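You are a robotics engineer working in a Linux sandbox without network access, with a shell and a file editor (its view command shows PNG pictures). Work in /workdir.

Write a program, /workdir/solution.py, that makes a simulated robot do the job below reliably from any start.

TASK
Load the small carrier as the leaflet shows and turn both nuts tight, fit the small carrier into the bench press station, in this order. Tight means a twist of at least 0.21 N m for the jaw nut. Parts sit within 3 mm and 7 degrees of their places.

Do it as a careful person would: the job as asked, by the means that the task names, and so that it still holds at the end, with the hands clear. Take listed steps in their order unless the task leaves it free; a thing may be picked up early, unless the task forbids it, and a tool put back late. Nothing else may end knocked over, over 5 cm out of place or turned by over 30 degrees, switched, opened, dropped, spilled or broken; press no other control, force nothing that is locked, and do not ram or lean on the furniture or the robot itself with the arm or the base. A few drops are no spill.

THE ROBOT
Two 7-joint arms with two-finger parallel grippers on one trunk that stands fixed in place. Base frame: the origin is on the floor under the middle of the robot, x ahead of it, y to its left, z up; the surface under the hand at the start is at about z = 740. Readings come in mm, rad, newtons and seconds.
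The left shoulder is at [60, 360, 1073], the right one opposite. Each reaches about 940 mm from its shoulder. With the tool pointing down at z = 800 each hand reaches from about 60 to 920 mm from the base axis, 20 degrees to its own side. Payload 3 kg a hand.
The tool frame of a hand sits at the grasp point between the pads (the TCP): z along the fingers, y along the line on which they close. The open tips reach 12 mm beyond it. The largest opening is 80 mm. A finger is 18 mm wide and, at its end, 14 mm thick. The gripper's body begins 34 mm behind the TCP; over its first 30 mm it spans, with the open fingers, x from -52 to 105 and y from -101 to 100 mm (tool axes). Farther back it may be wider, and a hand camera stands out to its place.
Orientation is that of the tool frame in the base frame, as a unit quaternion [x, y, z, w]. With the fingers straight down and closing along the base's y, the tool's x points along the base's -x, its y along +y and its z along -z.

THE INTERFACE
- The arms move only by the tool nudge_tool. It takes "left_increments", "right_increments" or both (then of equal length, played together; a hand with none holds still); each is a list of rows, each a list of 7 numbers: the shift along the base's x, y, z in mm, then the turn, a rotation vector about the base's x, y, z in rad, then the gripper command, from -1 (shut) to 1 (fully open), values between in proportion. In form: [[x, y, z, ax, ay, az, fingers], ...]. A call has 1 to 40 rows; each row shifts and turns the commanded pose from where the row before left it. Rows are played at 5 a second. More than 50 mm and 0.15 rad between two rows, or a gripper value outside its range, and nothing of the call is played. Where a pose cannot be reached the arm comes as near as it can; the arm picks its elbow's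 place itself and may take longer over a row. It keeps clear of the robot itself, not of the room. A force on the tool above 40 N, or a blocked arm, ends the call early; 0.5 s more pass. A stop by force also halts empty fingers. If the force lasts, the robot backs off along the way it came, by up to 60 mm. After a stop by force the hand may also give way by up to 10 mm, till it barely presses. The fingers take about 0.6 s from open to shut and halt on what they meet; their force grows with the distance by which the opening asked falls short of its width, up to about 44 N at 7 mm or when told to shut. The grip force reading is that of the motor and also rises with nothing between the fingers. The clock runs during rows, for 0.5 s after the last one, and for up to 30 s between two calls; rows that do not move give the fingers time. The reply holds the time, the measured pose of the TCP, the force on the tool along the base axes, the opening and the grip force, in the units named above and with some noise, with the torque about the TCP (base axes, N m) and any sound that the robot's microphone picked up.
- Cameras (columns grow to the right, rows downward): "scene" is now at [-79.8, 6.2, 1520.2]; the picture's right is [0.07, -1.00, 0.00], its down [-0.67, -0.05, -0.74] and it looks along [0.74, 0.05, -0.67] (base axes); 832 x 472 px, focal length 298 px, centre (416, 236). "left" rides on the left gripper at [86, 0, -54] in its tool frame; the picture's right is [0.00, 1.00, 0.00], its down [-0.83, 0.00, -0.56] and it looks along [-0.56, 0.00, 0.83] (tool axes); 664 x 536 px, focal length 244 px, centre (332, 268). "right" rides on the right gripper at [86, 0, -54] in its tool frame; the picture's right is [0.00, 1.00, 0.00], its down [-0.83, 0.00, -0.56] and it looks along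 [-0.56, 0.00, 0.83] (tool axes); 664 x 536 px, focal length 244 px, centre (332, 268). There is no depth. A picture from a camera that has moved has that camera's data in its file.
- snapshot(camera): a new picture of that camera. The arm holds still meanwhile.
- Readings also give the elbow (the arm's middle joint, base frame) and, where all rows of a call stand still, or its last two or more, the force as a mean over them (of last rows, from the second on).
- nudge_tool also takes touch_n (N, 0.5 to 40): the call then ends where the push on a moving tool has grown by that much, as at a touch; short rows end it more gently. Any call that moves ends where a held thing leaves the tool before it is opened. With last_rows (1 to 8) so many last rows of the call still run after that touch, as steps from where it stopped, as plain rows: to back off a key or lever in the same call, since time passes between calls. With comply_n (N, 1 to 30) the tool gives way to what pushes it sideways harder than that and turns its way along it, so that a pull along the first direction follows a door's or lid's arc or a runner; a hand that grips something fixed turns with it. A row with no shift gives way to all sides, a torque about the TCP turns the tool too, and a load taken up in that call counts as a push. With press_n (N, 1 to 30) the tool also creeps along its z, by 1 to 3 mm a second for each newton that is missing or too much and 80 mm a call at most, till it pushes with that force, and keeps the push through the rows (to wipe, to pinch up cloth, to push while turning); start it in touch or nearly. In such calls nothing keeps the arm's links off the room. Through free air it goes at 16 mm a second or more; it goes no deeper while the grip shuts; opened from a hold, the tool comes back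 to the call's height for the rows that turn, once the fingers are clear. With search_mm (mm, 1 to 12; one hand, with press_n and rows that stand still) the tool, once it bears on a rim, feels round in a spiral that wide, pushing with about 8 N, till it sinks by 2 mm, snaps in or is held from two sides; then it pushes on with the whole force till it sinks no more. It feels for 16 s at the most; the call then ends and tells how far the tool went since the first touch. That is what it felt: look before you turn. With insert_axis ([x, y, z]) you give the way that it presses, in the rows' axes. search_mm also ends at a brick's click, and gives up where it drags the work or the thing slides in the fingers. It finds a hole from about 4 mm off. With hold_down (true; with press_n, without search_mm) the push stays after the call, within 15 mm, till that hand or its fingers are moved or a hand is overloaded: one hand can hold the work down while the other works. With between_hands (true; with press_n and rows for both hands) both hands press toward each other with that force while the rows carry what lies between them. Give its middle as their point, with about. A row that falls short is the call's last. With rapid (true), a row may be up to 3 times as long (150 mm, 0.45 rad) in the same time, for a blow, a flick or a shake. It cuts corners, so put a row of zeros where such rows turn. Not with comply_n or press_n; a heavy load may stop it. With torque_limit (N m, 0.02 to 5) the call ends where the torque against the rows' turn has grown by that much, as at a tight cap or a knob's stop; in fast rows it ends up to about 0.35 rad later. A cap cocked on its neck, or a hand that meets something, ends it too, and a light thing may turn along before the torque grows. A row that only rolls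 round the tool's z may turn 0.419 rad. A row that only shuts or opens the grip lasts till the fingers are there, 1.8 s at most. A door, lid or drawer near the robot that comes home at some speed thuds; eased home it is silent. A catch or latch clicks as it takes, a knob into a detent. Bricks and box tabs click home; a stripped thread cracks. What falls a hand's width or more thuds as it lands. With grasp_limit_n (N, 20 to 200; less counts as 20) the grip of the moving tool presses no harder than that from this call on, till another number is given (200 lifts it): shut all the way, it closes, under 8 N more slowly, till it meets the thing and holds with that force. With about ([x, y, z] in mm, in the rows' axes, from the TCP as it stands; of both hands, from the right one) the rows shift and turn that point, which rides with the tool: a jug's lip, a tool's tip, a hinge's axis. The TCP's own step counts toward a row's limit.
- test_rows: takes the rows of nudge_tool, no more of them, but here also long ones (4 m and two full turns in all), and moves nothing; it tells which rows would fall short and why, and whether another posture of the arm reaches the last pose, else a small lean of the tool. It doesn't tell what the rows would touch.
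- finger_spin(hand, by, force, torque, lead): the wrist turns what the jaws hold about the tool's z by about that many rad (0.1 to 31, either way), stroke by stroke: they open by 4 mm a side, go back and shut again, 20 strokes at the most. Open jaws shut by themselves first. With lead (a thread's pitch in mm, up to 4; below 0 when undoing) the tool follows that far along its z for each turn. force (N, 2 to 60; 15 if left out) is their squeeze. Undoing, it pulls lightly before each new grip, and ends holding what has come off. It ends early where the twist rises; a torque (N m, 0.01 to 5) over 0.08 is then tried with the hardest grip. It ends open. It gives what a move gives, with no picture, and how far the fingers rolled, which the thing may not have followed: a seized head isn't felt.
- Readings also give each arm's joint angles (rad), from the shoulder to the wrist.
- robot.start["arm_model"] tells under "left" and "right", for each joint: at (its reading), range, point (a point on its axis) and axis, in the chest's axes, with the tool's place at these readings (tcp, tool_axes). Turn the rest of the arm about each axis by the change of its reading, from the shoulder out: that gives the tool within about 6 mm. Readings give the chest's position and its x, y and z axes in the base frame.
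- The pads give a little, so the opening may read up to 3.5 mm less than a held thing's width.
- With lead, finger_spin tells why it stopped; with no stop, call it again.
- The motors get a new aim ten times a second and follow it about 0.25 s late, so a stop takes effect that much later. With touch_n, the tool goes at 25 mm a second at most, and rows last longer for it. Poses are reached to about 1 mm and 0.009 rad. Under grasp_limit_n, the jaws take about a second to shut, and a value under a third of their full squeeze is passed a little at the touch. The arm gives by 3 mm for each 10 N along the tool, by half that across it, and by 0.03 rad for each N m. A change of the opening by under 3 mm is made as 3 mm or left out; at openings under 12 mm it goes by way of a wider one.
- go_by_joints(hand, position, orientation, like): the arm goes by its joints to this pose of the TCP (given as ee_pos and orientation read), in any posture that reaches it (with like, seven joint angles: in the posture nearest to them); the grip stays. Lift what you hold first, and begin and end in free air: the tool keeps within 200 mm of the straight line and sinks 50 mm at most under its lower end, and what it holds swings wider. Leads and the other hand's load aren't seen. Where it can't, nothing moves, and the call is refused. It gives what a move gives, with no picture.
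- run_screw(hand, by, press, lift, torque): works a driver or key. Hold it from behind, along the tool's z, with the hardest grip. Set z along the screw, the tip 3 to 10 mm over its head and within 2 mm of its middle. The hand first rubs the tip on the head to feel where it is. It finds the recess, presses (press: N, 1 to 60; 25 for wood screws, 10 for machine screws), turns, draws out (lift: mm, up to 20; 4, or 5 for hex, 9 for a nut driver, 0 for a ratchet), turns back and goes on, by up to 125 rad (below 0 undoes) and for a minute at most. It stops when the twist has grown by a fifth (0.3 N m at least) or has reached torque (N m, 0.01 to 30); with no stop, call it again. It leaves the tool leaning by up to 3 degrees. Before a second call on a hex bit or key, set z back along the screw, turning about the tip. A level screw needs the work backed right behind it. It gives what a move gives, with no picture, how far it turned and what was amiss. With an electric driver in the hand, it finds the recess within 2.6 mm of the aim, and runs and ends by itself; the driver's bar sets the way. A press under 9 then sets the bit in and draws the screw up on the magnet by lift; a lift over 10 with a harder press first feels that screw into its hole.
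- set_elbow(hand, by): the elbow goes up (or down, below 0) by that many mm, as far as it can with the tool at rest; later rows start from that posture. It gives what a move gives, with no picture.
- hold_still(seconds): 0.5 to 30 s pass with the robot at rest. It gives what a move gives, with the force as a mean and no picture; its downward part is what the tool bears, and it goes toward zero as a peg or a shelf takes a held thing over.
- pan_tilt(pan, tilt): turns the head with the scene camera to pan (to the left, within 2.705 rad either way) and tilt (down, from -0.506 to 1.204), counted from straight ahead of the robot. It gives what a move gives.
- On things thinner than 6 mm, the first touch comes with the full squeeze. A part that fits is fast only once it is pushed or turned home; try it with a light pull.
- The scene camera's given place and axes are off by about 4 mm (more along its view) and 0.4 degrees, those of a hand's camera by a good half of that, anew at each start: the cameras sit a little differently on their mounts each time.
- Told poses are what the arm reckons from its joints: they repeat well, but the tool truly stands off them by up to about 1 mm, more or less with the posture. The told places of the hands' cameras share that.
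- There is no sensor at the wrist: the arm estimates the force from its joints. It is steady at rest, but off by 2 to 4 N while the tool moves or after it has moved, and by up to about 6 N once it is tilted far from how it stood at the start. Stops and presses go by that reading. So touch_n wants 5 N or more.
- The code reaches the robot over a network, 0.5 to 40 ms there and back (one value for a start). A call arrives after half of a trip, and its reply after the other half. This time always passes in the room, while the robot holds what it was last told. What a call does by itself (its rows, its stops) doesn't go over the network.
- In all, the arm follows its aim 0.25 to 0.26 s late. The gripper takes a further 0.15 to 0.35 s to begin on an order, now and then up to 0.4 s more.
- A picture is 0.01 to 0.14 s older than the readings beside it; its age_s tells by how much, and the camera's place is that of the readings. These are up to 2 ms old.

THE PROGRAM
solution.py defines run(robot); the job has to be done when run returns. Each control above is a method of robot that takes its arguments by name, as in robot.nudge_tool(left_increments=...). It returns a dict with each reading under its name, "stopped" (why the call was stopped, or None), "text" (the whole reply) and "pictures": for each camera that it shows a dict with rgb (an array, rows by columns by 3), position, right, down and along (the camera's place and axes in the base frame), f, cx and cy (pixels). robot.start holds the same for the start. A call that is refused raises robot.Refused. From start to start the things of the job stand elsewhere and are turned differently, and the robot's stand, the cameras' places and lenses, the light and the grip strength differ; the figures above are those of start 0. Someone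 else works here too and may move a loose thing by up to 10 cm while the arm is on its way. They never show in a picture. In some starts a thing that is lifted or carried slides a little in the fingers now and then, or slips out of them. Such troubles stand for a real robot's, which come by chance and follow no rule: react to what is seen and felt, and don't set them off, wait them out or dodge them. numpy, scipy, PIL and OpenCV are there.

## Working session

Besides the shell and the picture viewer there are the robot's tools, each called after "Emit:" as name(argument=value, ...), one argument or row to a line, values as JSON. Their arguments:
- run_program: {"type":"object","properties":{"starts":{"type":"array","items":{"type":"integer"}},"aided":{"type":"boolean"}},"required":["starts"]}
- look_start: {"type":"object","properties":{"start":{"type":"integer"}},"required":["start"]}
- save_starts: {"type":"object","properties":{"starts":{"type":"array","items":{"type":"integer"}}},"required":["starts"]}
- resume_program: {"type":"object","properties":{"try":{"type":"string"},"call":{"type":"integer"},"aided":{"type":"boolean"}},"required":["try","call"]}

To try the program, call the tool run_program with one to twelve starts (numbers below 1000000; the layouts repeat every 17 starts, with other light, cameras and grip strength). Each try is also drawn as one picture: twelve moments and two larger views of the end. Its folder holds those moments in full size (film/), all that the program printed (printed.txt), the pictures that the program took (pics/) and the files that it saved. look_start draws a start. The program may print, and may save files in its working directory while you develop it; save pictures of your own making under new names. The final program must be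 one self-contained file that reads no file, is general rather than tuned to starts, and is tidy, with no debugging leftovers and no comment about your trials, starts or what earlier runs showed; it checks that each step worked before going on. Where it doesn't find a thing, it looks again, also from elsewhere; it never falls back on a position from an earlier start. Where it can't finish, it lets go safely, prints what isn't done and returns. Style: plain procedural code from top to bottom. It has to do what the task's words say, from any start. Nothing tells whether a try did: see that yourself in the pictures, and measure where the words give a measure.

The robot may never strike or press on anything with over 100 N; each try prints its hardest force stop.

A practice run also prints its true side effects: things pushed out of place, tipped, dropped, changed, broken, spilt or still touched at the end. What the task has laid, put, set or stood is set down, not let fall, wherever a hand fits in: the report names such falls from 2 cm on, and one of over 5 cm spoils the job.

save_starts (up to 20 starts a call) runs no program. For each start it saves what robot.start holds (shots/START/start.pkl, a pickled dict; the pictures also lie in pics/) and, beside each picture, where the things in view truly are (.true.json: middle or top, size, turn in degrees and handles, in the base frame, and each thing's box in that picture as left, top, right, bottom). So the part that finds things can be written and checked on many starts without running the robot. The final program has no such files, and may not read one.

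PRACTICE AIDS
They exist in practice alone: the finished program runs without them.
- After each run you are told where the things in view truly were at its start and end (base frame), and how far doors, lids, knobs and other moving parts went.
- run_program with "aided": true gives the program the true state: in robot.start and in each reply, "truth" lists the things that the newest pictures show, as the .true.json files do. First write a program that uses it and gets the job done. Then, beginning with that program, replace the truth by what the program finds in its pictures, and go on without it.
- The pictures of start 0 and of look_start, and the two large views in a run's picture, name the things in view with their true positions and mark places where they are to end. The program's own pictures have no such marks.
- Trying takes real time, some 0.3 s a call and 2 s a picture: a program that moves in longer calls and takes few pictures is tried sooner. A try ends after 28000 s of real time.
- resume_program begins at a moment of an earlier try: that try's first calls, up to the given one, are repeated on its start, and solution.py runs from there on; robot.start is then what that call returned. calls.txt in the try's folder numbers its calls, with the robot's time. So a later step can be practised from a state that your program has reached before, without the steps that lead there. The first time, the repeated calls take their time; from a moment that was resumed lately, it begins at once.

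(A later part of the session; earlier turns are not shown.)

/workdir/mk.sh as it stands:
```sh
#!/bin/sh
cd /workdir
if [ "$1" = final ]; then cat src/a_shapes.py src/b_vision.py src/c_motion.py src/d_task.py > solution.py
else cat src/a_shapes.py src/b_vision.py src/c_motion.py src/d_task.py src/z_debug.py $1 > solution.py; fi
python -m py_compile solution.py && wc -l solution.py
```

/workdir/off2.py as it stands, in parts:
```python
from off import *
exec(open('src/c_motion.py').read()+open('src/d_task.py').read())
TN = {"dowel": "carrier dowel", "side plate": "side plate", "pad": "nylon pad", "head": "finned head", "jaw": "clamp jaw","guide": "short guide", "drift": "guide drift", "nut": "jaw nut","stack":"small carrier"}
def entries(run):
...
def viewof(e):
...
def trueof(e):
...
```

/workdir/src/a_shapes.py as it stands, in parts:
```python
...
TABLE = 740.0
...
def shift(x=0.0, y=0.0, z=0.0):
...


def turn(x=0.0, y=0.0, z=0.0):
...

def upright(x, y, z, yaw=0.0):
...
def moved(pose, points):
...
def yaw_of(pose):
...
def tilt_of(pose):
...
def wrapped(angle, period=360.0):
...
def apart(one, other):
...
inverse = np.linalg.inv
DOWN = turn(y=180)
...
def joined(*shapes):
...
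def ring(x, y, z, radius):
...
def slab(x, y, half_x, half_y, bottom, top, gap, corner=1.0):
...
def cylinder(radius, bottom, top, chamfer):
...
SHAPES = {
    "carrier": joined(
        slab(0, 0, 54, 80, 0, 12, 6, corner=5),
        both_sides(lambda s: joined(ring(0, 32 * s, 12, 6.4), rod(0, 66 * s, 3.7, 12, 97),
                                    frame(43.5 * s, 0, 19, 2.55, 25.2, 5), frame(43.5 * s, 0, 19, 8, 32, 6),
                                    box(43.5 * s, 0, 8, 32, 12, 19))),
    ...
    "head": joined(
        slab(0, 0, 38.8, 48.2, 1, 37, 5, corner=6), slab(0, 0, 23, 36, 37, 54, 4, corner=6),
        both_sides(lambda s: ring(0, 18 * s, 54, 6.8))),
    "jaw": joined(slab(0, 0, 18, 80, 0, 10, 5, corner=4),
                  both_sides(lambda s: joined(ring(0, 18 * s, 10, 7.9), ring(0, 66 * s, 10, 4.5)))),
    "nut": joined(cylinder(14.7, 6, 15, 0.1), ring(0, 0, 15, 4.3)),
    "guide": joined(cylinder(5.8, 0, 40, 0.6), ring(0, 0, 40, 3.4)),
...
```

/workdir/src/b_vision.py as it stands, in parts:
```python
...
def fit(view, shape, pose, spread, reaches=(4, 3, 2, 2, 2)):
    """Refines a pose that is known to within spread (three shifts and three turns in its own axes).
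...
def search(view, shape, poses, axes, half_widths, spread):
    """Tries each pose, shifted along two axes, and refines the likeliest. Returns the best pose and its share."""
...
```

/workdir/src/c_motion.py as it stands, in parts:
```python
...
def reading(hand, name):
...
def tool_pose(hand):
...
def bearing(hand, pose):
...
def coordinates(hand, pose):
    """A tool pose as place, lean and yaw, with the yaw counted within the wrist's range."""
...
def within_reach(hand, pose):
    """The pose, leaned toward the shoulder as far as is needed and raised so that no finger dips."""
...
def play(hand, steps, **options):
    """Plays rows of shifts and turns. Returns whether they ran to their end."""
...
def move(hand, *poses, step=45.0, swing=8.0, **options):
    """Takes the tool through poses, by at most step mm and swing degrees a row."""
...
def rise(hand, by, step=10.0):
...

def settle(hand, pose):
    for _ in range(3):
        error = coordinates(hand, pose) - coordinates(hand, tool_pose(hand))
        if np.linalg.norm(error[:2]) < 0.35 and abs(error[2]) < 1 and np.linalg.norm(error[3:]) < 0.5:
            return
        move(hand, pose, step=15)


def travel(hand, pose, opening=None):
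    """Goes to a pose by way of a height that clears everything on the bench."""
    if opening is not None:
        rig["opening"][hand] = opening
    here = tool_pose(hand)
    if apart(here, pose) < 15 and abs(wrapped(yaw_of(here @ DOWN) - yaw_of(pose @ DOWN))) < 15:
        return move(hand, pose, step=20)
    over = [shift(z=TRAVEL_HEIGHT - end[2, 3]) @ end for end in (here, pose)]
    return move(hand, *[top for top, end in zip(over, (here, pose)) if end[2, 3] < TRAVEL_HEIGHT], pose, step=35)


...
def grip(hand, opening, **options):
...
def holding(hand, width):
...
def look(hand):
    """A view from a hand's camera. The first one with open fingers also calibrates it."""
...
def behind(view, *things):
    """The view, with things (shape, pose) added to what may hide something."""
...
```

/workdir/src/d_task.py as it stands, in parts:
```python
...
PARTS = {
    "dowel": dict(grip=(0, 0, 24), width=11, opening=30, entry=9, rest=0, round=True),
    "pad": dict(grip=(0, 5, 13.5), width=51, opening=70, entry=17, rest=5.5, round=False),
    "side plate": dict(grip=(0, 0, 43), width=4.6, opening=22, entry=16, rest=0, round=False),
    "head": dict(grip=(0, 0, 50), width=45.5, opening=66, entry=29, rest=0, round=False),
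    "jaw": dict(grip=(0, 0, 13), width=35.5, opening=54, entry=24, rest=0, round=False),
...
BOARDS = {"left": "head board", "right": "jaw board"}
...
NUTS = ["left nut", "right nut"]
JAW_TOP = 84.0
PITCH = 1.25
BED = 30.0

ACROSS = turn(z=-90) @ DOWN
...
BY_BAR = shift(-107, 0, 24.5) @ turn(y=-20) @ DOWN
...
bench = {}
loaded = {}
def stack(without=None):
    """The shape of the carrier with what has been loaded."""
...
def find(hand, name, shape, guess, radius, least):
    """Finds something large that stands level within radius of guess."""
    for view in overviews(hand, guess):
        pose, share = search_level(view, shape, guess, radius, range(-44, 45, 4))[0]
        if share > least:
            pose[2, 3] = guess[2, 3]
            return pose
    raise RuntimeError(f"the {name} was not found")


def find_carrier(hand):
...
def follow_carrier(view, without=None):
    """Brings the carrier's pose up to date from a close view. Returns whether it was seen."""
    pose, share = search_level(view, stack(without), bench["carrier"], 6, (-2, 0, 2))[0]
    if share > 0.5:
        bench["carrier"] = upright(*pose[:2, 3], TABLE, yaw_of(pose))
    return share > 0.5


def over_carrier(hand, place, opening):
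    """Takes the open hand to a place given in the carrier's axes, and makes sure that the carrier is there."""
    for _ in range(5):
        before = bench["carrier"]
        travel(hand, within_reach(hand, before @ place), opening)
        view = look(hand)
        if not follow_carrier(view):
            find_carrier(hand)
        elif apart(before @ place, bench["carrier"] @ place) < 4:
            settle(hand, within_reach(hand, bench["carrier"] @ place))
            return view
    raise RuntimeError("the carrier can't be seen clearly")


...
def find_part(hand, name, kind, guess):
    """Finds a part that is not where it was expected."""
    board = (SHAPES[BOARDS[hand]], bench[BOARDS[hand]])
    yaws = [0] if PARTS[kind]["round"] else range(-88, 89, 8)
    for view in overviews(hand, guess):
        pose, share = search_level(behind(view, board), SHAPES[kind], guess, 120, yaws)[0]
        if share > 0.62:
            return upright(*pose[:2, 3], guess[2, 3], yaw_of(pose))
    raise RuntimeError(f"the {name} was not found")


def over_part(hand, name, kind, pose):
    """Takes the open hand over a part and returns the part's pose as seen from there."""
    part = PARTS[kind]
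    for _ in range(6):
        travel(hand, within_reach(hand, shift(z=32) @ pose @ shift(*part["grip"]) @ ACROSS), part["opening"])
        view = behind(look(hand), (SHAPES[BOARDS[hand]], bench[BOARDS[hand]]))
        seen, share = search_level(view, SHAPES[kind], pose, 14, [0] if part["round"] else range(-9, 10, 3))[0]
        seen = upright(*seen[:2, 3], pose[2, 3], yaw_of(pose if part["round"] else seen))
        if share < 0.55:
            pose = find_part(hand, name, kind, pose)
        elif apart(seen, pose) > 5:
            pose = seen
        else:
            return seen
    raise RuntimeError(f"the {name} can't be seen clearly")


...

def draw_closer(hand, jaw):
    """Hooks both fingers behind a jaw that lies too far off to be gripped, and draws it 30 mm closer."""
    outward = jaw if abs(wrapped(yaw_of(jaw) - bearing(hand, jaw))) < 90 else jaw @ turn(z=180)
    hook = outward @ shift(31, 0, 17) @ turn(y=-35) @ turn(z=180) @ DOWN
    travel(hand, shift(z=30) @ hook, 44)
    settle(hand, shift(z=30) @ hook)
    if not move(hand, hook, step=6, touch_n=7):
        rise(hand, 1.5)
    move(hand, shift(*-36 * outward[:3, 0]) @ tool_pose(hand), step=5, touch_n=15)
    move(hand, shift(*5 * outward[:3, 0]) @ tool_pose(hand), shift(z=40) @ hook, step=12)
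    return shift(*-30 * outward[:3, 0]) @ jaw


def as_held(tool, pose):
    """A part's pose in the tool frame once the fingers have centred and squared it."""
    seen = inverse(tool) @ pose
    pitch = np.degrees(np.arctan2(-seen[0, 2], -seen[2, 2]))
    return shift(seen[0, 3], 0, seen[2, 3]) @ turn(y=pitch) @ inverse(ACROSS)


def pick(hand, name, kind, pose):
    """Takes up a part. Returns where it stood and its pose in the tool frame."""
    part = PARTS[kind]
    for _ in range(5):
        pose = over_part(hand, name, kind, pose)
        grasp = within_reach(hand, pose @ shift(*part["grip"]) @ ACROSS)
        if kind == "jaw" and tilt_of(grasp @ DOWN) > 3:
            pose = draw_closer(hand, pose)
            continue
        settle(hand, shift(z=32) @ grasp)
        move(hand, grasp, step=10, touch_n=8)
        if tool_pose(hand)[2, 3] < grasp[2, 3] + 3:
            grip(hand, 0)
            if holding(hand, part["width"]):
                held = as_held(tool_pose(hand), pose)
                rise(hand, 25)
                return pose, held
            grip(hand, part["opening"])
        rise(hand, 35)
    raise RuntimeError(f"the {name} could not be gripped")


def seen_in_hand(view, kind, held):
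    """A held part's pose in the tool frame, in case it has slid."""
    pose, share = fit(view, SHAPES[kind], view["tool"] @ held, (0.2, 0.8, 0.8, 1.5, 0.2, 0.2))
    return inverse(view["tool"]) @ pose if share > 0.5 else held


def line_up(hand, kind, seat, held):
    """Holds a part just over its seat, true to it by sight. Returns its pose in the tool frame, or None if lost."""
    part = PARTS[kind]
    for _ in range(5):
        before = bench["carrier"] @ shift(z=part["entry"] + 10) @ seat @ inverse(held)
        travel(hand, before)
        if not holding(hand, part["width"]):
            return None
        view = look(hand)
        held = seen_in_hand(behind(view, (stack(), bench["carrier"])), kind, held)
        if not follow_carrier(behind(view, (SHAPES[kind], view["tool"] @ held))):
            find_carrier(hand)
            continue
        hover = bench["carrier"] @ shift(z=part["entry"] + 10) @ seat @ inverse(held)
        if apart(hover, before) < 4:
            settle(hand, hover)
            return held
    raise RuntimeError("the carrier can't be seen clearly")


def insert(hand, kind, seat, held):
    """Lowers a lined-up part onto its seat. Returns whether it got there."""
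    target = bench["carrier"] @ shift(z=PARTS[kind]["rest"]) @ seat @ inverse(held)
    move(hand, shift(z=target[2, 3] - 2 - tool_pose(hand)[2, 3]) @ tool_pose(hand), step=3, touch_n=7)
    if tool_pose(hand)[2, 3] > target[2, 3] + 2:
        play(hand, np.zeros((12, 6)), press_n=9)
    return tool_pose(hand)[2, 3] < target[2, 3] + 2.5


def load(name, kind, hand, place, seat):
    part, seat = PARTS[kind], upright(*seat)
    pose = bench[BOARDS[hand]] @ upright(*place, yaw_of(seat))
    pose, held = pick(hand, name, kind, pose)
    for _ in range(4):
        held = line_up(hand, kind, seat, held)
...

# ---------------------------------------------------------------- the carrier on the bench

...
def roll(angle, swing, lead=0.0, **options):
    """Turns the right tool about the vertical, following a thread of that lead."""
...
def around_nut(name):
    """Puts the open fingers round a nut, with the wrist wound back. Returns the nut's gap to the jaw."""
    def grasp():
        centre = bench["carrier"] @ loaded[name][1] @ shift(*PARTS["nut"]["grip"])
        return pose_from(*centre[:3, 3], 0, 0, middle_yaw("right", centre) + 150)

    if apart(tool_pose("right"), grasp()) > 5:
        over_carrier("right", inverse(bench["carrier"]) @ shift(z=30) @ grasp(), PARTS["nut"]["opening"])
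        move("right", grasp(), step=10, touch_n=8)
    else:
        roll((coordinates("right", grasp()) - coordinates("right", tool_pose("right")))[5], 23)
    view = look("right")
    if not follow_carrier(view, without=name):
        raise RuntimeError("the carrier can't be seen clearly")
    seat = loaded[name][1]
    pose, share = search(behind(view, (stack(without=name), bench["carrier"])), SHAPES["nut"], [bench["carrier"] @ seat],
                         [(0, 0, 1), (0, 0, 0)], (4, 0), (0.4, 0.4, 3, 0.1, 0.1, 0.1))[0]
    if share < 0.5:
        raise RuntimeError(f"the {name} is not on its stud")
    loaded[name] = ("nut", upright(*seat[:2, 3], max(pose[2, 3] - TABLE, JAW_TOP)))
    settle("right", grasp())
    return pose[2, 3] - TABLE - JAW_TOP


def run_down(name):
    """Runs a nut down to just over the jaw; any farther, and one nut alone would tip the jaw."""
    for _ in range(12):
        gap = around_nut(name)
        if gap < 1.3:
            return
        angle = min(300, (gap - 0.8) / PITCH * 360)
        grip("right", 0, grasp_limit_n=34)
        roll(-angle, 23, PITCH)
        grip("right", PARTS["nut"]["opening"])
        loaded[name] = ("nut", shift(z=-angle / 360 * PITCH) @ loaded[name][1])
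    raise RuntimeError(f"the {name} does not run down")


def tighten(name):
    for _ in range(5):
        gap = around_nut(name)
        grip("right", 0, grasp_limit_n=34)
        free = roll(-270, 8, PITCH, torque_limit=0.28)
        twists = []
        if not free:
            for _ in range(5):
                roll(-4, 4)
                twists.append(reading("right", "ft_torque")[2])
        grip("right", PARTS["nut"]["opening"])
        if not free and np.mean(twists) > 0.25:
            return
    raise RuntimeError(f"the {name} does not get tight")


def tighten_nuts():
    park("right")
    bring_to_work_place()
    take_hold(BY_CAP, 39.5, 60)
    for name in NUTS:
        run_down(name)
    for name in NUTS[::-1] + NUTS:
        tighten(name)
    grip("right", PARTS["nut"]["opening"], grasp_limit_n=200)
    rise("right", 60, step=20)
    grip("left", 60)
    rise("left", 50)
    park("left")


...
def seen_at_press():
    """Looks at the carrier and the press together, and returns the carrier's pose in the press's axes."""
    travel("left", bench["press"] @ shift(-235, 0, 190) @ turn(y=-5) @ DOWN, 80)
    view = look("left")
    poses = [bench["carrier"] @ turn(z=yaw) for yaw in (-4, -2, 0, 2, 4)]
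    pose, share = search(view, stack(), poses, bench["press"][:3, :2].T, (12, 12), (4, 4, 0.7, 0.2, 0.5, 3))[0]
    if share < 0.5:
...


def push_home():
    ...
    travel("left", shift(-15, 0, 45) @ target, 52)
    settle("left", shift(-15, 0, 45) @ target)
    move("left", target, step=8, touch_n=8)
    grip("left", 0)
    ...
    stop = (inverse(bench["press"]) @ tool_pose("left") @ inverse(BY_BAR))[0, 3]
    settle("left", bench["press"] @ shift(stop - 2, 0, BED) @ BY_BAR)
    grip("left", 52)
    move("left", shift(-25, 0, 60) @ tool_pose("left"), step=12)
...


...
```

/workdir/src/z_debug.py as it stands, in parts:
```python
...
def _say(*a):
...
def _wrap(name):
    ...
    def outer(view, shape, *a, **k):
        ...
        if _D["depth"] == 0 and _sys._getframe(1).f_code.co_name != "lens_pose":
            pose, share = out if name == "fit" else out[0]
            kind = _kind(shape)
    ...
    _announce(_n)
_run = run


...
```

```bash
cd /workdir && python - <<'EOF'
import re
s=open('src/a_shapes.py').read()
s=s.replace('joined(cylinder(14.7, 6, 15, 0.1), ring(0, 0, 15, 4.3))','joined(cylinder(15, 5.6, 14.6, 0.05), ring(0, 0, 14.6, 4.3))')
s=s.replace('slab(0, 0, 38.8, 48.2, 1, 37, 5, corner=6), slab(0, 0, 23, 36, 37, 54, 4, corner=6)','slab(0, 0, 38.8, 48, 1, 36.6, 5, corner=6), slab(0, 0, 23, 35.8, 36.6, 54, 4, corner=6)').replace('54, 6.8)','53.7, 6)')
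open('src/a_shapes.py','w').write(s)

s=open('src/c_motion.py').read()
a=s.index('def settle(');b=s.index('def travel(')
s=s[:a]+'''def sink_to(hand, pose, heights=(5, 2.5, 0)):
    """Comes down to a pose in short stages, each of which makes up for what the one before it missed."""
    for height in heights:
        move(hand, shift(z=height) @ pose, step=5)


'''+s[b:]
open('src/c_motion.py','w').write(s)

s=open('src/d_task.py').read()
s=s.replace('range(-44, 45, 4))[0]','range(-44, 45, 4))').replace('(-2, 0, 2))[0]','(-2, 0, 2))').replace('120, yaws)[0]','120, yaws)').replace('range(-9, 10, 3))[0]','range(-9, 10, 3))').replace('0.1, 0.1, 0.1))[0]','0.1, 0.1, 0.1))').replace('0.5, 3))[0]','0.5, 3))')
s=s.replace('''            settle(hand, within_reach(hand, bench["carrier"] @ place))
            return view
''','''            move(hand, within_reach(hand, shift(z=-4) @ bench["carrier"] @ place), step=5)
            return
''')
a=s.index('def draw_closer(');b=s.index('def as_held(')
s=s[:a]+'''def draw_closer(hand, jaw, by):
    """Hooks both fingers behind a jaw that lies too far off to be gripped, and draws it closer."""
    outward = jaw if abs(wrapped(yaw_of(jaw) - bearing(hand, jaw))) < 90 else jaw @ turn(z=180)
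    hook = outward @ shift(31, 0, 17.5) @ turn(y=-35) @ turn(z=180) @ DOWN
    travel(hand, shift(z=30) @ hook, 44)
    if not move(hand, hook, step=6, touch_n=10):
        rise(hand, 1.5)
    move(hand, shift(*-(by + 6) * outward[:3, 0]) @ tool_pose(hand), step=4, touch_n=30)
    move(hand, shift(*5 * outward[:3, 0]) @ tool_pose(hand), shift(z=40) @ hook, step=12)
    return shift(*-by * outward[:3, 0]) @ jaw


'''+s[b:]
s=s.replace('''        if kind == "jaw" and tilt_of(grasp @ DOWN) > 3:
            pose = draw_closer(hand, pose)
            continue
        settle(hand, shift(z=32) @ grasp)
        move(hand, grasp, step=10, touch_n=8)
''','''        room = (inverse(bench[BOARDS[hand]]) @ pose)[0, 3] - JAW_AT_NUTS
        if kind == "jaw" and tilt_of(grasp @ DOWN) > 1 and room > 5:
            pose = draw_closer(hand, pose, room)
            continue
        move(hand, shift(z=26) @ grasp, step=6)
        move(hand, grasp, step=10, touch_n=8)
''').replace('JAW_TOP = 84.0\n','JAW_AT_NUTS = 31.0\nJAW_TOP = 84.0\n')
a=s.index('def seen_in_hand(');b=s.index('# ---------------------------------------------------------------- the carrier on the bench')
s=s[:a]+'''def seen_in_hand(view, kind, held):
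    """A held part's pose in the tool frame: as it was gripped, unless the picture shows that it has slid."""
    tool = view["tool"]
    pose, share = fit(view, SHAPES[kind], tool @ held, (0.2, 0.5, 0.3, 0.5, 0.7, 0.2))
    poses = [tool @ turn(y=pitch) @ held for pitch in range(-15, 16, 3)]
    slid, slid_share = search(view, SHAPES[kind], poses, (tool[:3, 2], tool[:3, 0]), (10, 2), (0.3, 1.5, 2, 3, 1.5, 0.5))
    if slid_share > max(share + 0.12, 0.55):
        return inverse(tool) @ slid
    return inverse(tool) @ pose if share > 0.5 else held


def line_up(hand, kind, seat, held):
    """Holds a part just over its seat, true to it by sight. Returns its pose in the tool frame, or None if lost."""
    part = PARTS[kind]
    entrance = shift(z=part["entry"]) @ seat
    for _ in range(5):
        before = shift(z=11) @ bench["carrier"] @ entrance @ inverse(held)
        travel(hand, before)
        if not holding(hand, part["width"]):
            return None
        view = look(hand)
        held = seen_in_hand(behind(view, (stack(), bench["carrier"])), kind, held)
        if not follow_carrier(behind(view, (SHAPES[kind], view["tool"] @ held))):
            find_carrier(hand)
            continue
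        hover = bench["carrier"] @ entrance @ inverse(held)
        if apart(hover, before) < 4 and abs(tilt_of(hover @ DOWN) - tilt_of(before @ DOWN)) < 2:
            sink_to(hand, shift(z=2) @ hover)
            return held
    raise RuntimeError("the carrier can't be seen clearly")


def insert(hand, kind, seat, held, circling):
    """Lowers a lined-up part onto its seat, circling by that many mm as it enters. Returns whether it got there."""
    def height():
        return (tool_pose(hand) @ held)[2, 3] - TABLE - seat[2, 3] - PARTS[kind]["rest"]

    if circling:
        turns = np.arange(25) * np.pi / 3.5
        radii = circling * np.minimum(1, np.minimum(turns, turns[::-1]) / 2)
        path_down = np.stack([radii * np.cos(turns), radii * np.sin(turns), np.linspace(0, -5, 25)], 1)
        play(hand, np.hstack([np.diff(path_down, axis=0), np.zeros((24, 3))]), touch_n=14)
    move(hand, shift(z=-height() - 2) @ tool_pose(hand), step=3, touch_n=7)
    if height() > 2:
        play(hand, np.zeros((12, 6)), press_n=9)
    return height() < 2.5


def seated(hand, kind, seat):
    """Whether the picture shows a part on its seat."""
    view = look(hand)
    follow_carrier(behind(view, (SHAPES[kind], bench["carrier"] @ seat)))
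    view, place = behind(view, (stack(), bench["carrier"])), bench["carrier"] @ seat
    pose, share = search(view, SHAPES[kind], [place], (place[:3, 2], place[:3, 0]), (3, 1), (0.5, 0.4, 3, 1, 1, 1))
    return share > 0.55 and abs(pose[2, 3] - place[2, 3]) < 2.5


def load(name, kind, hand, place, seat):
    part, seat = PARTS[kind], upright(*seat)
    pose = bench[BOARDS[hand]] @ upright(*place, yaw_of(seat))
    pose, held = pick(hand, name, kind, pose)
    for circling in (0, 1.3, 2, 2.8):
        held = line_up(hand, kind, seat, held)
        if held is None:
            raise RuntimeError(f"the {name} slipped out of the fingers")
        if insert(hand, kind, seat, held, circling):
            break
    else:
        raise RuntimeError(f"the {name} would not go into its seat")
    if part["rest"]:
        rise(hand, 1.5)
    grip(hand, part["width"] + 11)
    rise(hand, 30)
    if not seated(hand, kind, seat):
        raise RuntimeError(f"the {name} does not sit on its seat")
    loaded[name] = (kind, seat)


'''+s[b:]
s=s.replace('''    settle("right", grasp())
''','''    if np.linalg.norm((grasp() - tool_pose("right"))[:3, 3]) > 0.9:
        move("right", grasp())
''')
s=s.replace('grip("right", 0, grasp_limit_n=34)','grip("right", 0)').replace('''    grip("right", PARTS["nut"]["opening"], grasp_limit_n=200)\n''','')
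a=s.index('def tighten(name)');b=s.index('def tighten_nuts')
s=s[:a]+'''def tighten(name):
    """Turns a nut till it resists, and on till the fingers slip. Returns whether it was tight from the start."""
    around_nut(name)
    grip("right", 0)
    start, idle, twists = tool_pose("right"), reading("right", "ft_torque")[2], [0.0]
    resists = not roll(-280, 8, PITCH, torque_limit=TWIST)
    turned = coordinates("right", start)[5] - coordinates("right", tool_pose("right"))[5]
    for _ in range(6 if resists and turned < 270 else 0):
        roll(-4, 5)
        twists.append(reading("right", "ft_torque")[2])
    grip("right", PARTS["nut"]["opening"])
    idle = (idle + reading("right", "ft_torque")[2]) / 2
    return resists and turned < 30 and max(twists) - idle > TWIST


'''+s[b:]
s=s.replace('''    for name in NUTS[::-1] + NUTS:
        tighten(name)
''','''    tight = 0
    for name in NUTS[::-1] * 7:
        tight = tight + 1 if tighten(name) else 0
        if tight == 2:
            break
    else:
        raise RuntimeError("the nuts do not get tight")
''').replace('PITCH = 1.25\n','PITCH = 1.25\nTWIST = 0.28\n')
s=s.replace('''    settle("left", shift(-15, 0, 45) @ target)
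''','''    move("left", shift(-10, 0, 30) @ target, step=10)
''').replace('''    settle("left", bench["press"] @ shift(stop - 2, 0, BED) @ BY_BAR)
''','''    for back in (1, 2):
        move("left", bench["press"] @ shift(stop - back, 0, BED) @ BY_BAR)
''')
open('src/d_task.py','w').write(s)
s=open('src/z_debug.py').read()
s=s.replace('pose, share = out if name == "fit" else out[0]','pose, share = out')
s=s.replace('''_run = run
''','''_sink = sink_to


def sink_to(hand, pose):
    _sink(hand, pose)
    _say("   sunk err", coordinates(hand, tool_pose(hand)) - coordinates(hand, pose))


_run = run
''')
open('src/z_debug.py','w').write(s)
EOF
./mk.sh; grep -n settle src/*.py; python - <<'EOF'
from off2 import *
import time
for run in ('017_start1','017_start2','017_start8'):
    for e in entries(run):
        if e['by']=='seen_in_hand':
            v=viewof(e);t=trueof(e);held=inverse(v['tool'])@e['args'][0];t0=time.time();kind=e['kind'];tool=v['tool']
            pose, share = fit(v, SHAPES[kind], tool @ held, (0.2, 0.5, 0.3, 0.5, 0.7, 0.2))
            poses = [tool @ turn(y=pitch) @ held for pitch in range(-15, 16, 3)]
            slid, s2 = search(v, SHAPES[kind], poses, (tool[:3, 2], tool[:3, 0]), (10, 2), (0.3, 1.5, 2, 3, 1.5, 0.5))
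            f=lambda p:(t['centre']-moved(p,(0,0,t['size'][2]/2))).round(1)
            print(run[4:],kind,'%.2f %.2f'%(share,s2),f(pose),f(slid),'tilt %.1f %.1f'%(tilt_of(pose),tilt_of(slid)),t['tilt'],'%.1fs'%(time.time()-t0))
EOF
```

```text
1060 solution.py
start1 dowel 0.81 0.82 [-0.1  0.2 -0.2] [-0.1  0.3 -0.3] tilt 0.2 0.9 0 0.3s
start1 dowel 0.84 0.85 [-0.1  1.1 -0.2] [-0.1  1.1 -0.3] tilt 0.3 0.8 0 0.3s
start1 pad 0.90 0.90 [-0.2  0.3 -0.3] [-0.2  0.2 -0.4] tilt 0.7 0.7 1 0.3s
start1 side plate 0.92 0.99 [0.7 1.4 0. ] [0.6 2.2 0.4] tilt 0.6 0.8 1 0.3s
start1 side plate 0.95 0.96 [-0.   0.8  0.4] [0.  1.4 0.8] tilt 0.2 0.8 0 0.3s
start1 head 0.93 0.93 [-0.1  0.7 -0.6] [-0.1  0.7 -0.7] tilt 0.1 0.1 0 0.4s
start1 jaw 0.92 0.92 [ 0.4  0.5 -0.5] [ 0.4  0.5 -0.5] tilt 0.2 0.2 0 0.4s
start1 nut 0.83 0.82 [-0.3  0.6 -0.4] [-0.3 -0.2  0. ] tilt 0.7 0.5 1 0.3s
start1 nut 0.80 0.82 [-0.6  0.9 -0.2] [-0.6  0.3  0.1] tilt 0.5 0.4 0 0.3s
start2 dowel 0.77 0.79 [-0.6  0.4 -0.5] [-0.5  0.2 -0.7] tilt 0.5 1.1 0 0.3s
start2 dowel 0.85 0.87 [0.  0.6 0.2] [-0.   0.4  0.3] tilt 0.5 0.8 1 0.3s
start2 pad 0.77 0.77 [-0.  -0.5 -0.6] [-0.  -0.6 -0.7] tilt 0.2 0.2 0 0.3s
start2 side plate 0.91 0.93 [0.2 0.  0.2] [0.2 0.7 0.6] tilt 0.4 1.0 0 0.3s
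start2 side plate 0.86 0.89 [-0.   0.7 -0.1] [-0.1  1.5  0.3] tilt 0.7 1.4 0 0.3s
start2 head 0.67 0.91 [-0.3 -1.1 -0.6] [-0.3 -0.7 -0.5] tilt 0.6 0.6 1 0.4s
start2 jaw 0.82 0.91 [-0.5 -0.3  0.1] [-0.5  0.  -0. ] tilt 0.2 0.4 0 0.4s
start2 nut 0.80 0.84 [ 0.6  1.3 -0.5] [ 0.6  0.3 -0.1] tilt 0.3 0.8 1 0.3s
start2 nut 0.87 0.88 [-0.   0.5 -0.3] [-0.  -0.1  0.1] tilt 0.3 0.1 0 0.3s
start8 dowel 0.76 0.75 [-0.4  0.6  0.2] [-0.8  1.5  0.9] tilt 0.9 0.9 1 0.2s
start8 dowel 0.80 0.82 [-0.   0.6 -0. ] [-0.3 -0.   0.3] tilt 0.6 0.8 1 0.3s
start8 pad 0.91 0.93 [-0.1  0.8 -0.1] [-0.1  0.8 -0.2] tilt 0.8 0.8 1 0.3s
start8 side plate 0.92 0.94 [-0.2  0.9 -0.2] [-0.3  1.6  0.2] tilt 0.4 1.0 0 0.3s
start8 side plate 0.90 0.94 [ 0.   0.6 -0.5] [-0.   1.1 -0.3] tilt 0.5 0.9 0 0.3s
start8 head 0.93 0.93 [-0.1  0.2 -0.6] [-0.1  0.2 -0.6] tilt 0.3 0.3 0 0.4s
start8 jaw 0.89 0.90 [ 0.3  0.9 -0.1] [ 0.3  0.9 -0.1] tilt 0.8 1.3 2 0.3s
start8 jaw 0.32 0.85 [ 0.2 -0.3  0.2] [ 0.3 -0.2  0.4] tilt 1.4 6.1 6 0.4s
start8 jaw 0.38 0.87 [-0.4  0.6 -0.7] [-0.3  0.5 -0.3] tilt 1.4 4.8 5 0.3s
start8 jaw 0.40 0.87 [ 0.1  0.9 -0.8] [ 0.2  0.8 -0.4] tilt 1.4 4.9 5 0.3s
```

```bash
cd /workdir && cat mk.sh pl.sh && wc -l src/*.py && cat src/a_shapes.py src/b_vision.py
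```

```text
#!/bin/sh
cd /workdir
if [ "$1" = final ]; then cat src/a_shapes.py src/b_vision.py src/c_motion.py src/d_task.py > solution.py
else cat src/a_shapes.py src/b_vision.py src/c_motion.py src/d_task.py src/z_debug.py $1 > solution.py; fi
python -m py_compile solution.py && wc -l solution.py
#!/bin/sh
# pl.sh run from to
sed -E 's/ +\["(left|right) joints allow[^]]*\]"\]//; s/STOP stopped in row ([0-9]+) \([a-z ]*\): (.{0,40}).*/STOP\1 \2/' /workdir/runs/$1/printed.txt | grep -Ev '^ *[0-9.]+ c[0-9]+ +[lr] (settle|travel|rise|find|over_part|overviews|over_carrier|line_up|park|around_nut) \{\} .* [0-9.]+ *$' | awk -v a=${2:-0} -v b=${3:-99999} '{c=substr($2,2)+0; if ($2 !~ /^c[0-9]/ || (c>=a && c<=b)) print}' | cut -c1-175
  185 src/a_shapes.py
  164 src/b_vision.py
  141 src/c_motion.py
  460 src/d_task.py
  110 src/z_debug.py
 1060 total
"""Loads the small carrier, tightens its nuts and fits it into the bench press.

Things are found by matching edge models of them to the pictures of the hand cameras.
Lengths are in mm, angles in degrees, and a pose is a 4 x 4 matrix in the base frame.
"""
import cv2
import numpy as np
from scipy.ndimage import gaussian_filter1d
from scipy.spatial import ConvexHull
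from scipy.spatial.transform import Rotation

TABLE = 740.0
SHOULDER = {"left": np.array([60.0, 360.0, 1073.0]), "right": np.array([60.0, -360.0, 1073.0])}
SIDE = {"left": 1, "right": -1}


# ---------------------------------------------------------------- poses

def shift(x=0.0, y=0.0, z=0.0):
    pose = np.eye(4)
    pose[:3, 3] = x, y, z
    return pose


def turn(x=0.0, y=0.0, z=0.0):
    pose = np.eye(4)
    pose[:3, :3] = Rotation.from_rotvec([x, y, z], degrees=True).as_matrix()
    return pose


def upright(x, y, z, yaw=0.0):
    return shift(x, y, z) @ turn(z=yaw)


def moved(pose, points):
    return np.asarray(points, float) @ pose[:3, :3].T + pose[:3, 3]


def yaw_of(pose):
    return np.degrees(np.arctan2(pose[1, 0] - pose[0, 1], pose[0, 0] + pose[1, 1]))


def tilt_of(pose):
    return np.degrees(np.arccos(np.clip(pose[2, 2], -1, 1)))


def wrapped(angle, period=360.0):
    return (angle + period / 2) % period - period / 2


def apart(one, other):
    return np.linalg.norm(one[:2, 3] - other[:2, 3])


inverse = np.linalg.inv
DOWN = turn(y=180)
LENS = shift(85.7, 0, -54.6) @ turn(y=-34.2) @ turn(z=90)


# ---------------------------------------------------------------- shapes
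# A shape has edges (a point and a direction in each row), rods (x, y, radius, bottom,
# top), whose outline depends on where they are seen from, and convex solids that hide.

def shape_of(edges=(), rods=(), solids=()):
    return {"edges": np.reshape(edges, (-1, 6)), "rods": list(rods), "solids": list(solids)}


def joined(*shapes):
    return shape_of(np.vstack([s["edges"] for s in shapes]),
                    [rod for s in shapes for rod in s["rods"]],
                    [solid for s in shapes for solid in s["solids"]])


def placed(shape, pose):
    edges = np.hstack([moved(pose, shape["edges"][:, :3]), shape["edges"][:, 3:] @ pose[:3, :3].T])
    rods = [(*moved(pose, (x, y, 0))[:2], r, z0 + pose[2, 3], z1 + pose[2, 3])
            for x, y, r, z0, z1 in shape["rods"]]
    return shape_of(edges, rods, [solid @ inverse(pose) for solid in shape["solids"]])


def line(start, end, gap):
    start, way = np.array(start, float), np.subtract(end, start)
    length = np.linalg.norm(way)
    count = max(2, int(length / gap))
    along = (np.arange(count)[:, None] + 0.5) / count
    return np.hstack([start + along * way, np.tile(way / length, (count, 1))])


def path(corners, gap):
    return shape_of(np.vstack([line(a, b, gap) for a, b in zip(corners, corners[1:])]))


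def ring(x, y, z, radius):
    angles = np.linspace(0, 2 * np.pi, int(10 + 2 * radius), endpoint=False)
    cos, sin = np.cos(angles), np.sin(angles)
    return shape_of(np.stack([x + radius * cos, y + radius * sin, z + 0 * cos, -sin, cos, 0 * cos], 1))


def frame(x, y, z, half_x, half_y, gap, corner=1.0):
    sides = []
    for s in (1, -1):
        sides.append(line((x - half_x + corner, y + s * half_y, z), (x + half_x - corner, y + s * half_y, z), gap))
        sides.append(line((x + s * half_x, y - half_y + corner, z), (x + s * half_x, y + half_y - corner, z), gap))
    return shape_of(np.vstack(sides))


def hull(points):
    return shape_of(solids=[np.unique(ConvexHull(points).equations.round(5), axis=0)])


def box(x, y, half_x, half_y, bottom, top):
    return hull([(x + a * half_x, y + b * half_y, z) for a in (1, -1) for b in (1, -1) for z in (bottom, top)])


def slab(x, y, half_x, half_y, bottom, top, gap, corner=1.0):
    return joined(frame(x, y, top, half_x, half_y, gap, corner), frame(x, y, bottom, half_x, half_y, gap, corner),
                  box(x, y, half_x, half_y, bottom, top))


def rod(x, y, radius, bottom, top):
    ends = np.vstack([ring(x, y, z, radius)["edges"][:, :3] for z in (bottom, top)])
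    return joined(shape_of(rods=[(x, y, radius, bottom + 1, top - 1)]), hull(ends))


def cylinder(radius, bottom, top, chamfer):
    rims = joined(ring(0, 0, bottom + chamfer, radius), ring(0, 0, top - chamfer, radius),
                  ring(0, 0, top, radius - chamfer))
    return joined(rims, shape_of(rods=[(0, 0, radius, bottom + chamfer, top - chamfer)]), hull(rims["edges"][:, :3]))


def both_sides(build):
    return joined(build(1), build(-1))


PLATE_OUTLINE = [(-25, 0), (25, 0), (25, 34), (13, 46), (-13, 46), (-25, 34), (-25, 0)]
RAIL_OUTLINE = [(45, 82), (-39, 82), (-70, 94), (-70, 110), (45, 110)]

SHAPES = {
    "carrier": joined(
        slab(0, 0, 54, 80, 0, 12, 6, corner=5),
        both_sides(lambda s: joined(ring(0, 32 * s, 12, 6.4), rod(0, 66 * s, 3.7, 12, 97),
                                    frame(43.5 * s, 0, 19, 2.55, 25.2, 5), frame(43.5 * s, 0, 19, 8, 32, 6),
                                    box(43.5 * s, 0, 8, 32, 12, 19))),
        frame(-64, 0, 30, 10, 16, 6), box(-64, 0, 10, 16, 0, 30),
        box(-110, 0, 36, 14, 9, 37), box(-149.5, 0, 3.5, 20, 2, 43)),
    "press": joined(
        path([(-73, -100, 30), (-73, 100, 30)], 7), path([(-73, -100, 24), (-73, 100, 24)], 7),
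        path([(56, -75, 30), (56, 75, 30)], 7), box(17, 0, 90, 110, 0, 30),
        both_sides(lambda s: joined(path([(x, y * s, 42) for x, y in RAIL_OUTLINE], 6),
                                    path([(x, y * s, 30) for x, y in RAIL_OUTLINE[:3]], 6),
                                    hull([(x, y * s, z) for x, y in RAIL_OUTLINE for z in (30, 42)])))),
    "head board": slab(0, 0, 130, 125, 0, 14, 12, corner=10),
    "jaw board": slab(0, 0, 95, 95, 0, 18, 10, corner=10),
    "dowel": cylinder(6, 0, 26.4, 1),
    "pad": joined(slab(0, 0, 26, 48, 0, 8, 4, corner=4), both_sides(lambda s: ring(0, 32 * s, 8, 6.4))),
    "side plate": joined(
        both_sides(lambda s: joined(path([(2.7 * s, y, z) for y, z in PLATE_OUTLINE], 3),
                                    path([(-2, 25 * s, 34), (2, 25 * s, 34)], 1),
                                    path([(-2, 13 * s, 46), (2, 13 * s, 46)], 1),
                                    path([(-2, 25 * s, 0), (2, 25 * s, 0)], 1))),
        hull([(x, y, z) for x in (2.7, -2.7) for y, z in PLATE_OUTLINE])),
    "head": joined(
        slab(0, 0, 38.8, 48, 1, 36.6, 5, corner=6), slab(0, 0, 23, 35.8, 36.6, 54, 4, corner=6),
        both_sides(lambda s: ring(0, 18 * s, 53.7, 6))),
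    "jaw": joined(slab(0, 0, 18, 80, 0, 10, 5, corner=4),
                  both_sides(lambda s: joined(ring(0, 18 * s, 10, 7.9), ring(0, 66 * s, 10, 4.5)))),
    "nut": joined(cylinder(15, 5.6, 14.6, 0.05), ring(0, 0, 14.6, 4.3)),
    "guide": joined(cylinder(5.8, 0, 40, 0.6), ring(0, 0, 40, 3.4)),
    "drift": joined(cylinder(7.7, 13, 33, 0.7), rod(0, 0, 2.9, 0, 13)),
}


def finger_solids(opening):
    """The two fingers, in the tool frame."""
    inner = opening / 2
    outline = [(8, -4), (14, -4), (28, -19), (28, -40), (14, -40)]
    return both_sides(lambda s: joined(box(0, s * (inner + 7), 9.5, 7, -5.5, 11),
                                       hull([(x, s * (inner + y), z) for x in (10, -10) for y, z in outline])))


def pad_edges(opening):
    """The edges of the black pads that the hand's camera sees, in the tool frame."""
    runs = [((8.7, 1, 9.7), (8.7, 8, 9.7)), ((8.7, 9.45, 9.4), (8.7, 9.6, -3.1)), ((6.7, 9.25, -4.6), (-7.3, 9.25, -4.6)),
            ((-9.3, 3, -5), (-9.3, 8, -5)), ((-9.3, 0.4, 0.9), (-9.3, 0.4, -3.6))]
    return joined(*[path([(x, s * (opening / 2 + y), z) for x, y, z in run], 0.8) for run in runs for s in (1, -1)])


# ---------------------------------------------------------------- matching shapes to pictures
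# A view has the picture, the camera's pose and lens, and the solids that may hide a thing.

HAND_ROW = 446
DIRECTIONS = 8


def pixels(view, points):
    """Where points given in the camera's axes lie in the picture."""
    return view["centre"] + view["f"] * points[..., :2] / np.maximum(points[..., 2:], 1.0)


def in_picture(view, spots):
    height, width = view["rgb"].shape[:2]
    return ((spots[..., 0] > 3) & (spots[..., 0] < width - 3)
            & (spots[..., 1] > 3) & (spots[..., 1] < min(HAND_ROW, height - 3)))


def unhidden(points, eye, solids):
    free = np.ones(len(points), bool)
    for planes in solids:
        room = -0.35 - planes[:, 3] - points @ planes[:, :3].T
        rate = (eye - points) @ planes[:, :3].T
        when = room / np.where(abs(rate) < 1e-9, 1e-9, rate)
        free &= np.where(rate < 0, when, 0).max(1, initial=0) >= np.where(rate > 0, when, 1).min(1, initial=1)
    return free


def seen_edges(view, shape, pose):
    """The edge points that nothing hides: in the shape's axes, in the camera's, and their normals in the picture."""
    eye = moved(inverse(pose), view["camera"][:3, 3])
    edges = [shape["edges"]]
    for x, y, radius, bottom, top in shape["rods"]:
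        bearing = np.arctan2(eye[1] - y, eye[0] - x)
        graze = np.arccos(min(1.0, radius / max(np.hypot(eye[0] - x, eye[1] - y), 1e-6)))
        for angle in (bearing + graze, bearing - graze):
            at = (x + radius * np.cos(angle), y + radius * np.sin(angle))
            edges.append(line((*at, bottom), (*at, top), max(2.0, (top - bottom) / 12)))
    edges = np.vstack(edges)
    edges = edges[unhidden(edges[:, :3], eye, shape["solids"] + [planes @ pose for planes in view["solids"]])]
    relative = inverse(view["camera"]) @ pose
    points = moved(relative, edges[:, :3])
    along = pixels(view, points + 0.1 * edges[:, 3:] @ relative[:3, :3].T) - pixels(view, points)
    normals = np.stack([along[:, 1], -along[:, 0]], 1) / (np.linalg.norm(along, axis=1, keepdims=True) + 1e-12)
    ahead = points[:, 2] > 15
    return edges[ahead, :3], points[ahead], normals[ahead]


def edge_offsets(view, spots, normals, reach):
    """For each spot: how far along its normal the likeliest edge lies, and how clear that edge is (0 to 1)."""
    steps = np.arange(-reach - 2, reach + 2.01, 0.5)
    across = np.stack([-normals[:, 1], normals[:, 0]], 1)
    strips = []
    for aside in (-1.2, 0, 1.2):
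        grid = (spots[:, None] + steps[:, None] * normals[:, None] + aside * across[:, None] - 0.5).astype(np.float32)
        strips.append(cv2.remap(view["rgb"], grid[..., 0], grid[..., 1], cv2.INTER_CUBIC,
                                borderMode=cv2.BORDER_REPLICATE))
    profile = np.mean(strips, 0)
    slope = 2 * np.linalg.norm(gaussian_filter1d(profile, 1.0, axis=1, order=1), axis=2)
    askew = np.linalg.norm(strips[2] - strips[0], axis=2) / 2.4
    clear = np.clip((slope - askew) / (5 + 0.05 * profile.mean(2)) - 0.25, 0, 1)
    peak = (slope >= np.roll(slope, 1, 1)) & (slope > np.roll(slope, -1, 1)) & (abs(steps) <= reach)
    merit = peak * clear * slope ** 0.3 * np.exp(-(steps / reach) ** 2)
    rows, best = np.arange(len(spots)), np.clip(merit.argmax(1), 1, len(steps) - 2)
    before, top, after = slope[rows, best - 1], slope[rows, best], slope[rows, best + 1]
    fine = np.clip(0.5 * (before - after) / np.minimum(before - 2 * top + after, -1e-6), -1, 1)
    return steps[best] + 0.5 * fine, clear[rows, best] * peak[rows, best]


def fit(view, shape, pose, spread, reaches=(4, 3, 2, 2, 2)):
    """Refines a pose that is known to within spread (three shifts and three turns in its own axes).

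    Returns the pose and the share of the shape's visible edges that the picture bears out.
    """
    start, change, share = pose, np.zeros(6), 0.0
    stiffness = 1 / np.square(np.array(spread, float))
    for reach in reaches:
        local, points, normals = seen_edges(view, shape, pose)
        spots = pixels(view, points)
        keep = in_picture(view, spots)
        if keep.sum() < max(12, 0.25 * len(keep)):
            return start, 0.0
        local, points, normals, spots = local[keep], points[keep], normals[keep], spots[keep]
        offsets, clear = edge_offsets(view, spots, normals, reach)
        pull = np.hstack([normals, -(normals * points[:, :2]).sum(1, keepdims=True) / points[:, 2:]])
        pull = pull * view["f"] / points[:, 2:] @ (inverse(view["camera"]) @ pose)[:3, :3]
        slopes = np.hstack([pull, np.radians(np.cross(local, pull))])
        weights = 2 * clear / (1 + (offsets / (0.4 * reach)) ** 2) ** 2
        change += np.linalg.solve(slopes.T @ (slopes * weights[:, None]) + np.diag(stiffness),
                                  slopes.T @ (weights * offsets) - stiffness * change)
        pose = start @ shift(*change[:3]) @ turn(*change[3:])
        share = np.mean(np.minimum(2 * clear, 1) * np.clip(1.6 - abs(offsets), 0, 1))
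    return pose, share


def edge_maps(view):
    """For each direction, a picture of how clear an edge of that direction is near each pixel."""
    if "maps" not in view:
        smooth = cv2.GaussianBlur(view["rgb"], (0, 0), 0.7)
        right, down = cv2.Sobel(smooth, -1, 1, 0) / 8, cv2.Sobel(smooth, -1, 0, 1) / 8
        slopes = [np.linalg.norm(right * np.cos(a) + down * np.sin(a), axis=2)
                  for a in np.linspace(0, np.pi, DIRECTIONS, endpoint=False)]
        maps = []
        for k, slope in enumerate(slopes):
            clear = np.maximum(slope - 1.3 * slopes[k - DIRECTIONS // 2] - 1, 0)
            clear = (clear / (clear + 2 + 0.03 * smooth.mean(2))).astype(np.float32)
            maps.append(cv2.GaussianBlur(cv2.dilate(clear, np.ones((3, 3), np.uint8)), (0, 0), 1.0))
        view["maps"] = np.array(maps)
    return view["maps"]


def best_shift(view, shape, pose, shifts):
    """Of the given shifts of a pose (base axes), the one that matches best: its merit and the shifted pose."""
    _, points, normals = seen_edges(view, shape, pose)
    if len(points) < 12:
        return 0.0, pose
    some = np.unique(np.linspace(0, len(points) - 1, 90).astype(int))
    ways = np.round(np.arctan2(normals[some, 1], normals[some, 0]) / np.pi * DIRECTIONS).astype(int) % DIRECTIONS
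    spots = pixels(view, points[some] + (shifts @ view["camera"][:3, :3])[:, None])
    inside = in_picture(view, spots)
    spots = (spots * inside[..., None]).astype(int)
    merits = np.where(inside, edge_maps(view)[ways, spots[..., 1], spots[..., 0]], 0.1).sum(1) / (len(some) + 8)
    return merits.max(), shift(*shifts[merits.argmax()]) @ pose


def search(view, shape, poses, axes, half_widths, spread):
    """Tries each pose, shifted along two axes, and refines the likeliest. Returns the best pose and its share."""
    def pixel_size(pose):
        return np.linalg.norm(pose[:3, 3] - view["camera"][:3, 3]) / view["f"]

    axes, trials, starts = np.array(axes, float), [], []
    for pose in poses:
        first, second = np.meshgrid(*[np.linspace(-half, half, 1 + 2 * int(half / pixel_size(pose) / 2.4 + 0.9))
                                      for half in half_widths])
        trials.append(best_shift(view, shape, pose, np.stack([first.ravel(), second.ravel()], 1) @ axes))
    for _, pose in sorted(trials, key=lambda trial: -trial[0]):
        if len(starts) < 10 and sum(np.linalg.norm(pose[:3, 3] - other[:3, 3]) < 8 for other in starts) < 2:
            starts.append(pose)
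    best = max(starts, key=lambda start: fit(view, shape, start, spread)[1])
    starts = [best] + [shift(*axis * by * pixel_size(best)) @ best for axis in axes for by in (-5, -2.5, 2.5, 5)]
    return max((fit(view, shape, start, spread) for start in starts), key=lambda found: found[1])


def search_level(view, shape, guess, radius, yaws, stance=np.eye(4)):
    """Searches the level of guess, within radius of it and at the given turns from it."""
    count = int(np.ceil(radius / 25))
    centres = (2 * np.arange(count) + 1 - count) * radius / count
    poses = [shift(x, y) @ guess @ turn(z=yaw) @ stance for x in centres for y in centres for yaw in yaws]
    height = 0.002 * np.linalg.norm(guess[:3, 3] - view["camera"][:3, 3])
    spread = [*abs(stance[:3, :3].T @ (4, 4, height)), *abs(stance[:3, :3].T @ (0.1, 0.1, 4))]
    return search(view, shape, poses, [(1, 0, 0), (0, 1, 0)], (radius / count,) * 2, spread)


def lens_pose(view, tool, opening):
    """Where a hand's camera truly sits on its tool, from how it sees the two pads."""
    pads = pad_edges(opening)
    view = dict(view, camera=tool @ LENS, solids=[])
    across, downward, along = view["camera"][:3, :3].T
    poses = [shift(*along * depth) @ tool for depth in range(-12, 13, 2)]
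    pose, share = search(view, pads, poses, [across, downward], (8, 8), (2, 2, 2, 0.15, 0.15, 0.15))
    pose, share = fit(view, pads, pose, (2, 2, 2, 0.15, 0.15, 0.15))
    return inverse(pose) @ view["camera"], share
```

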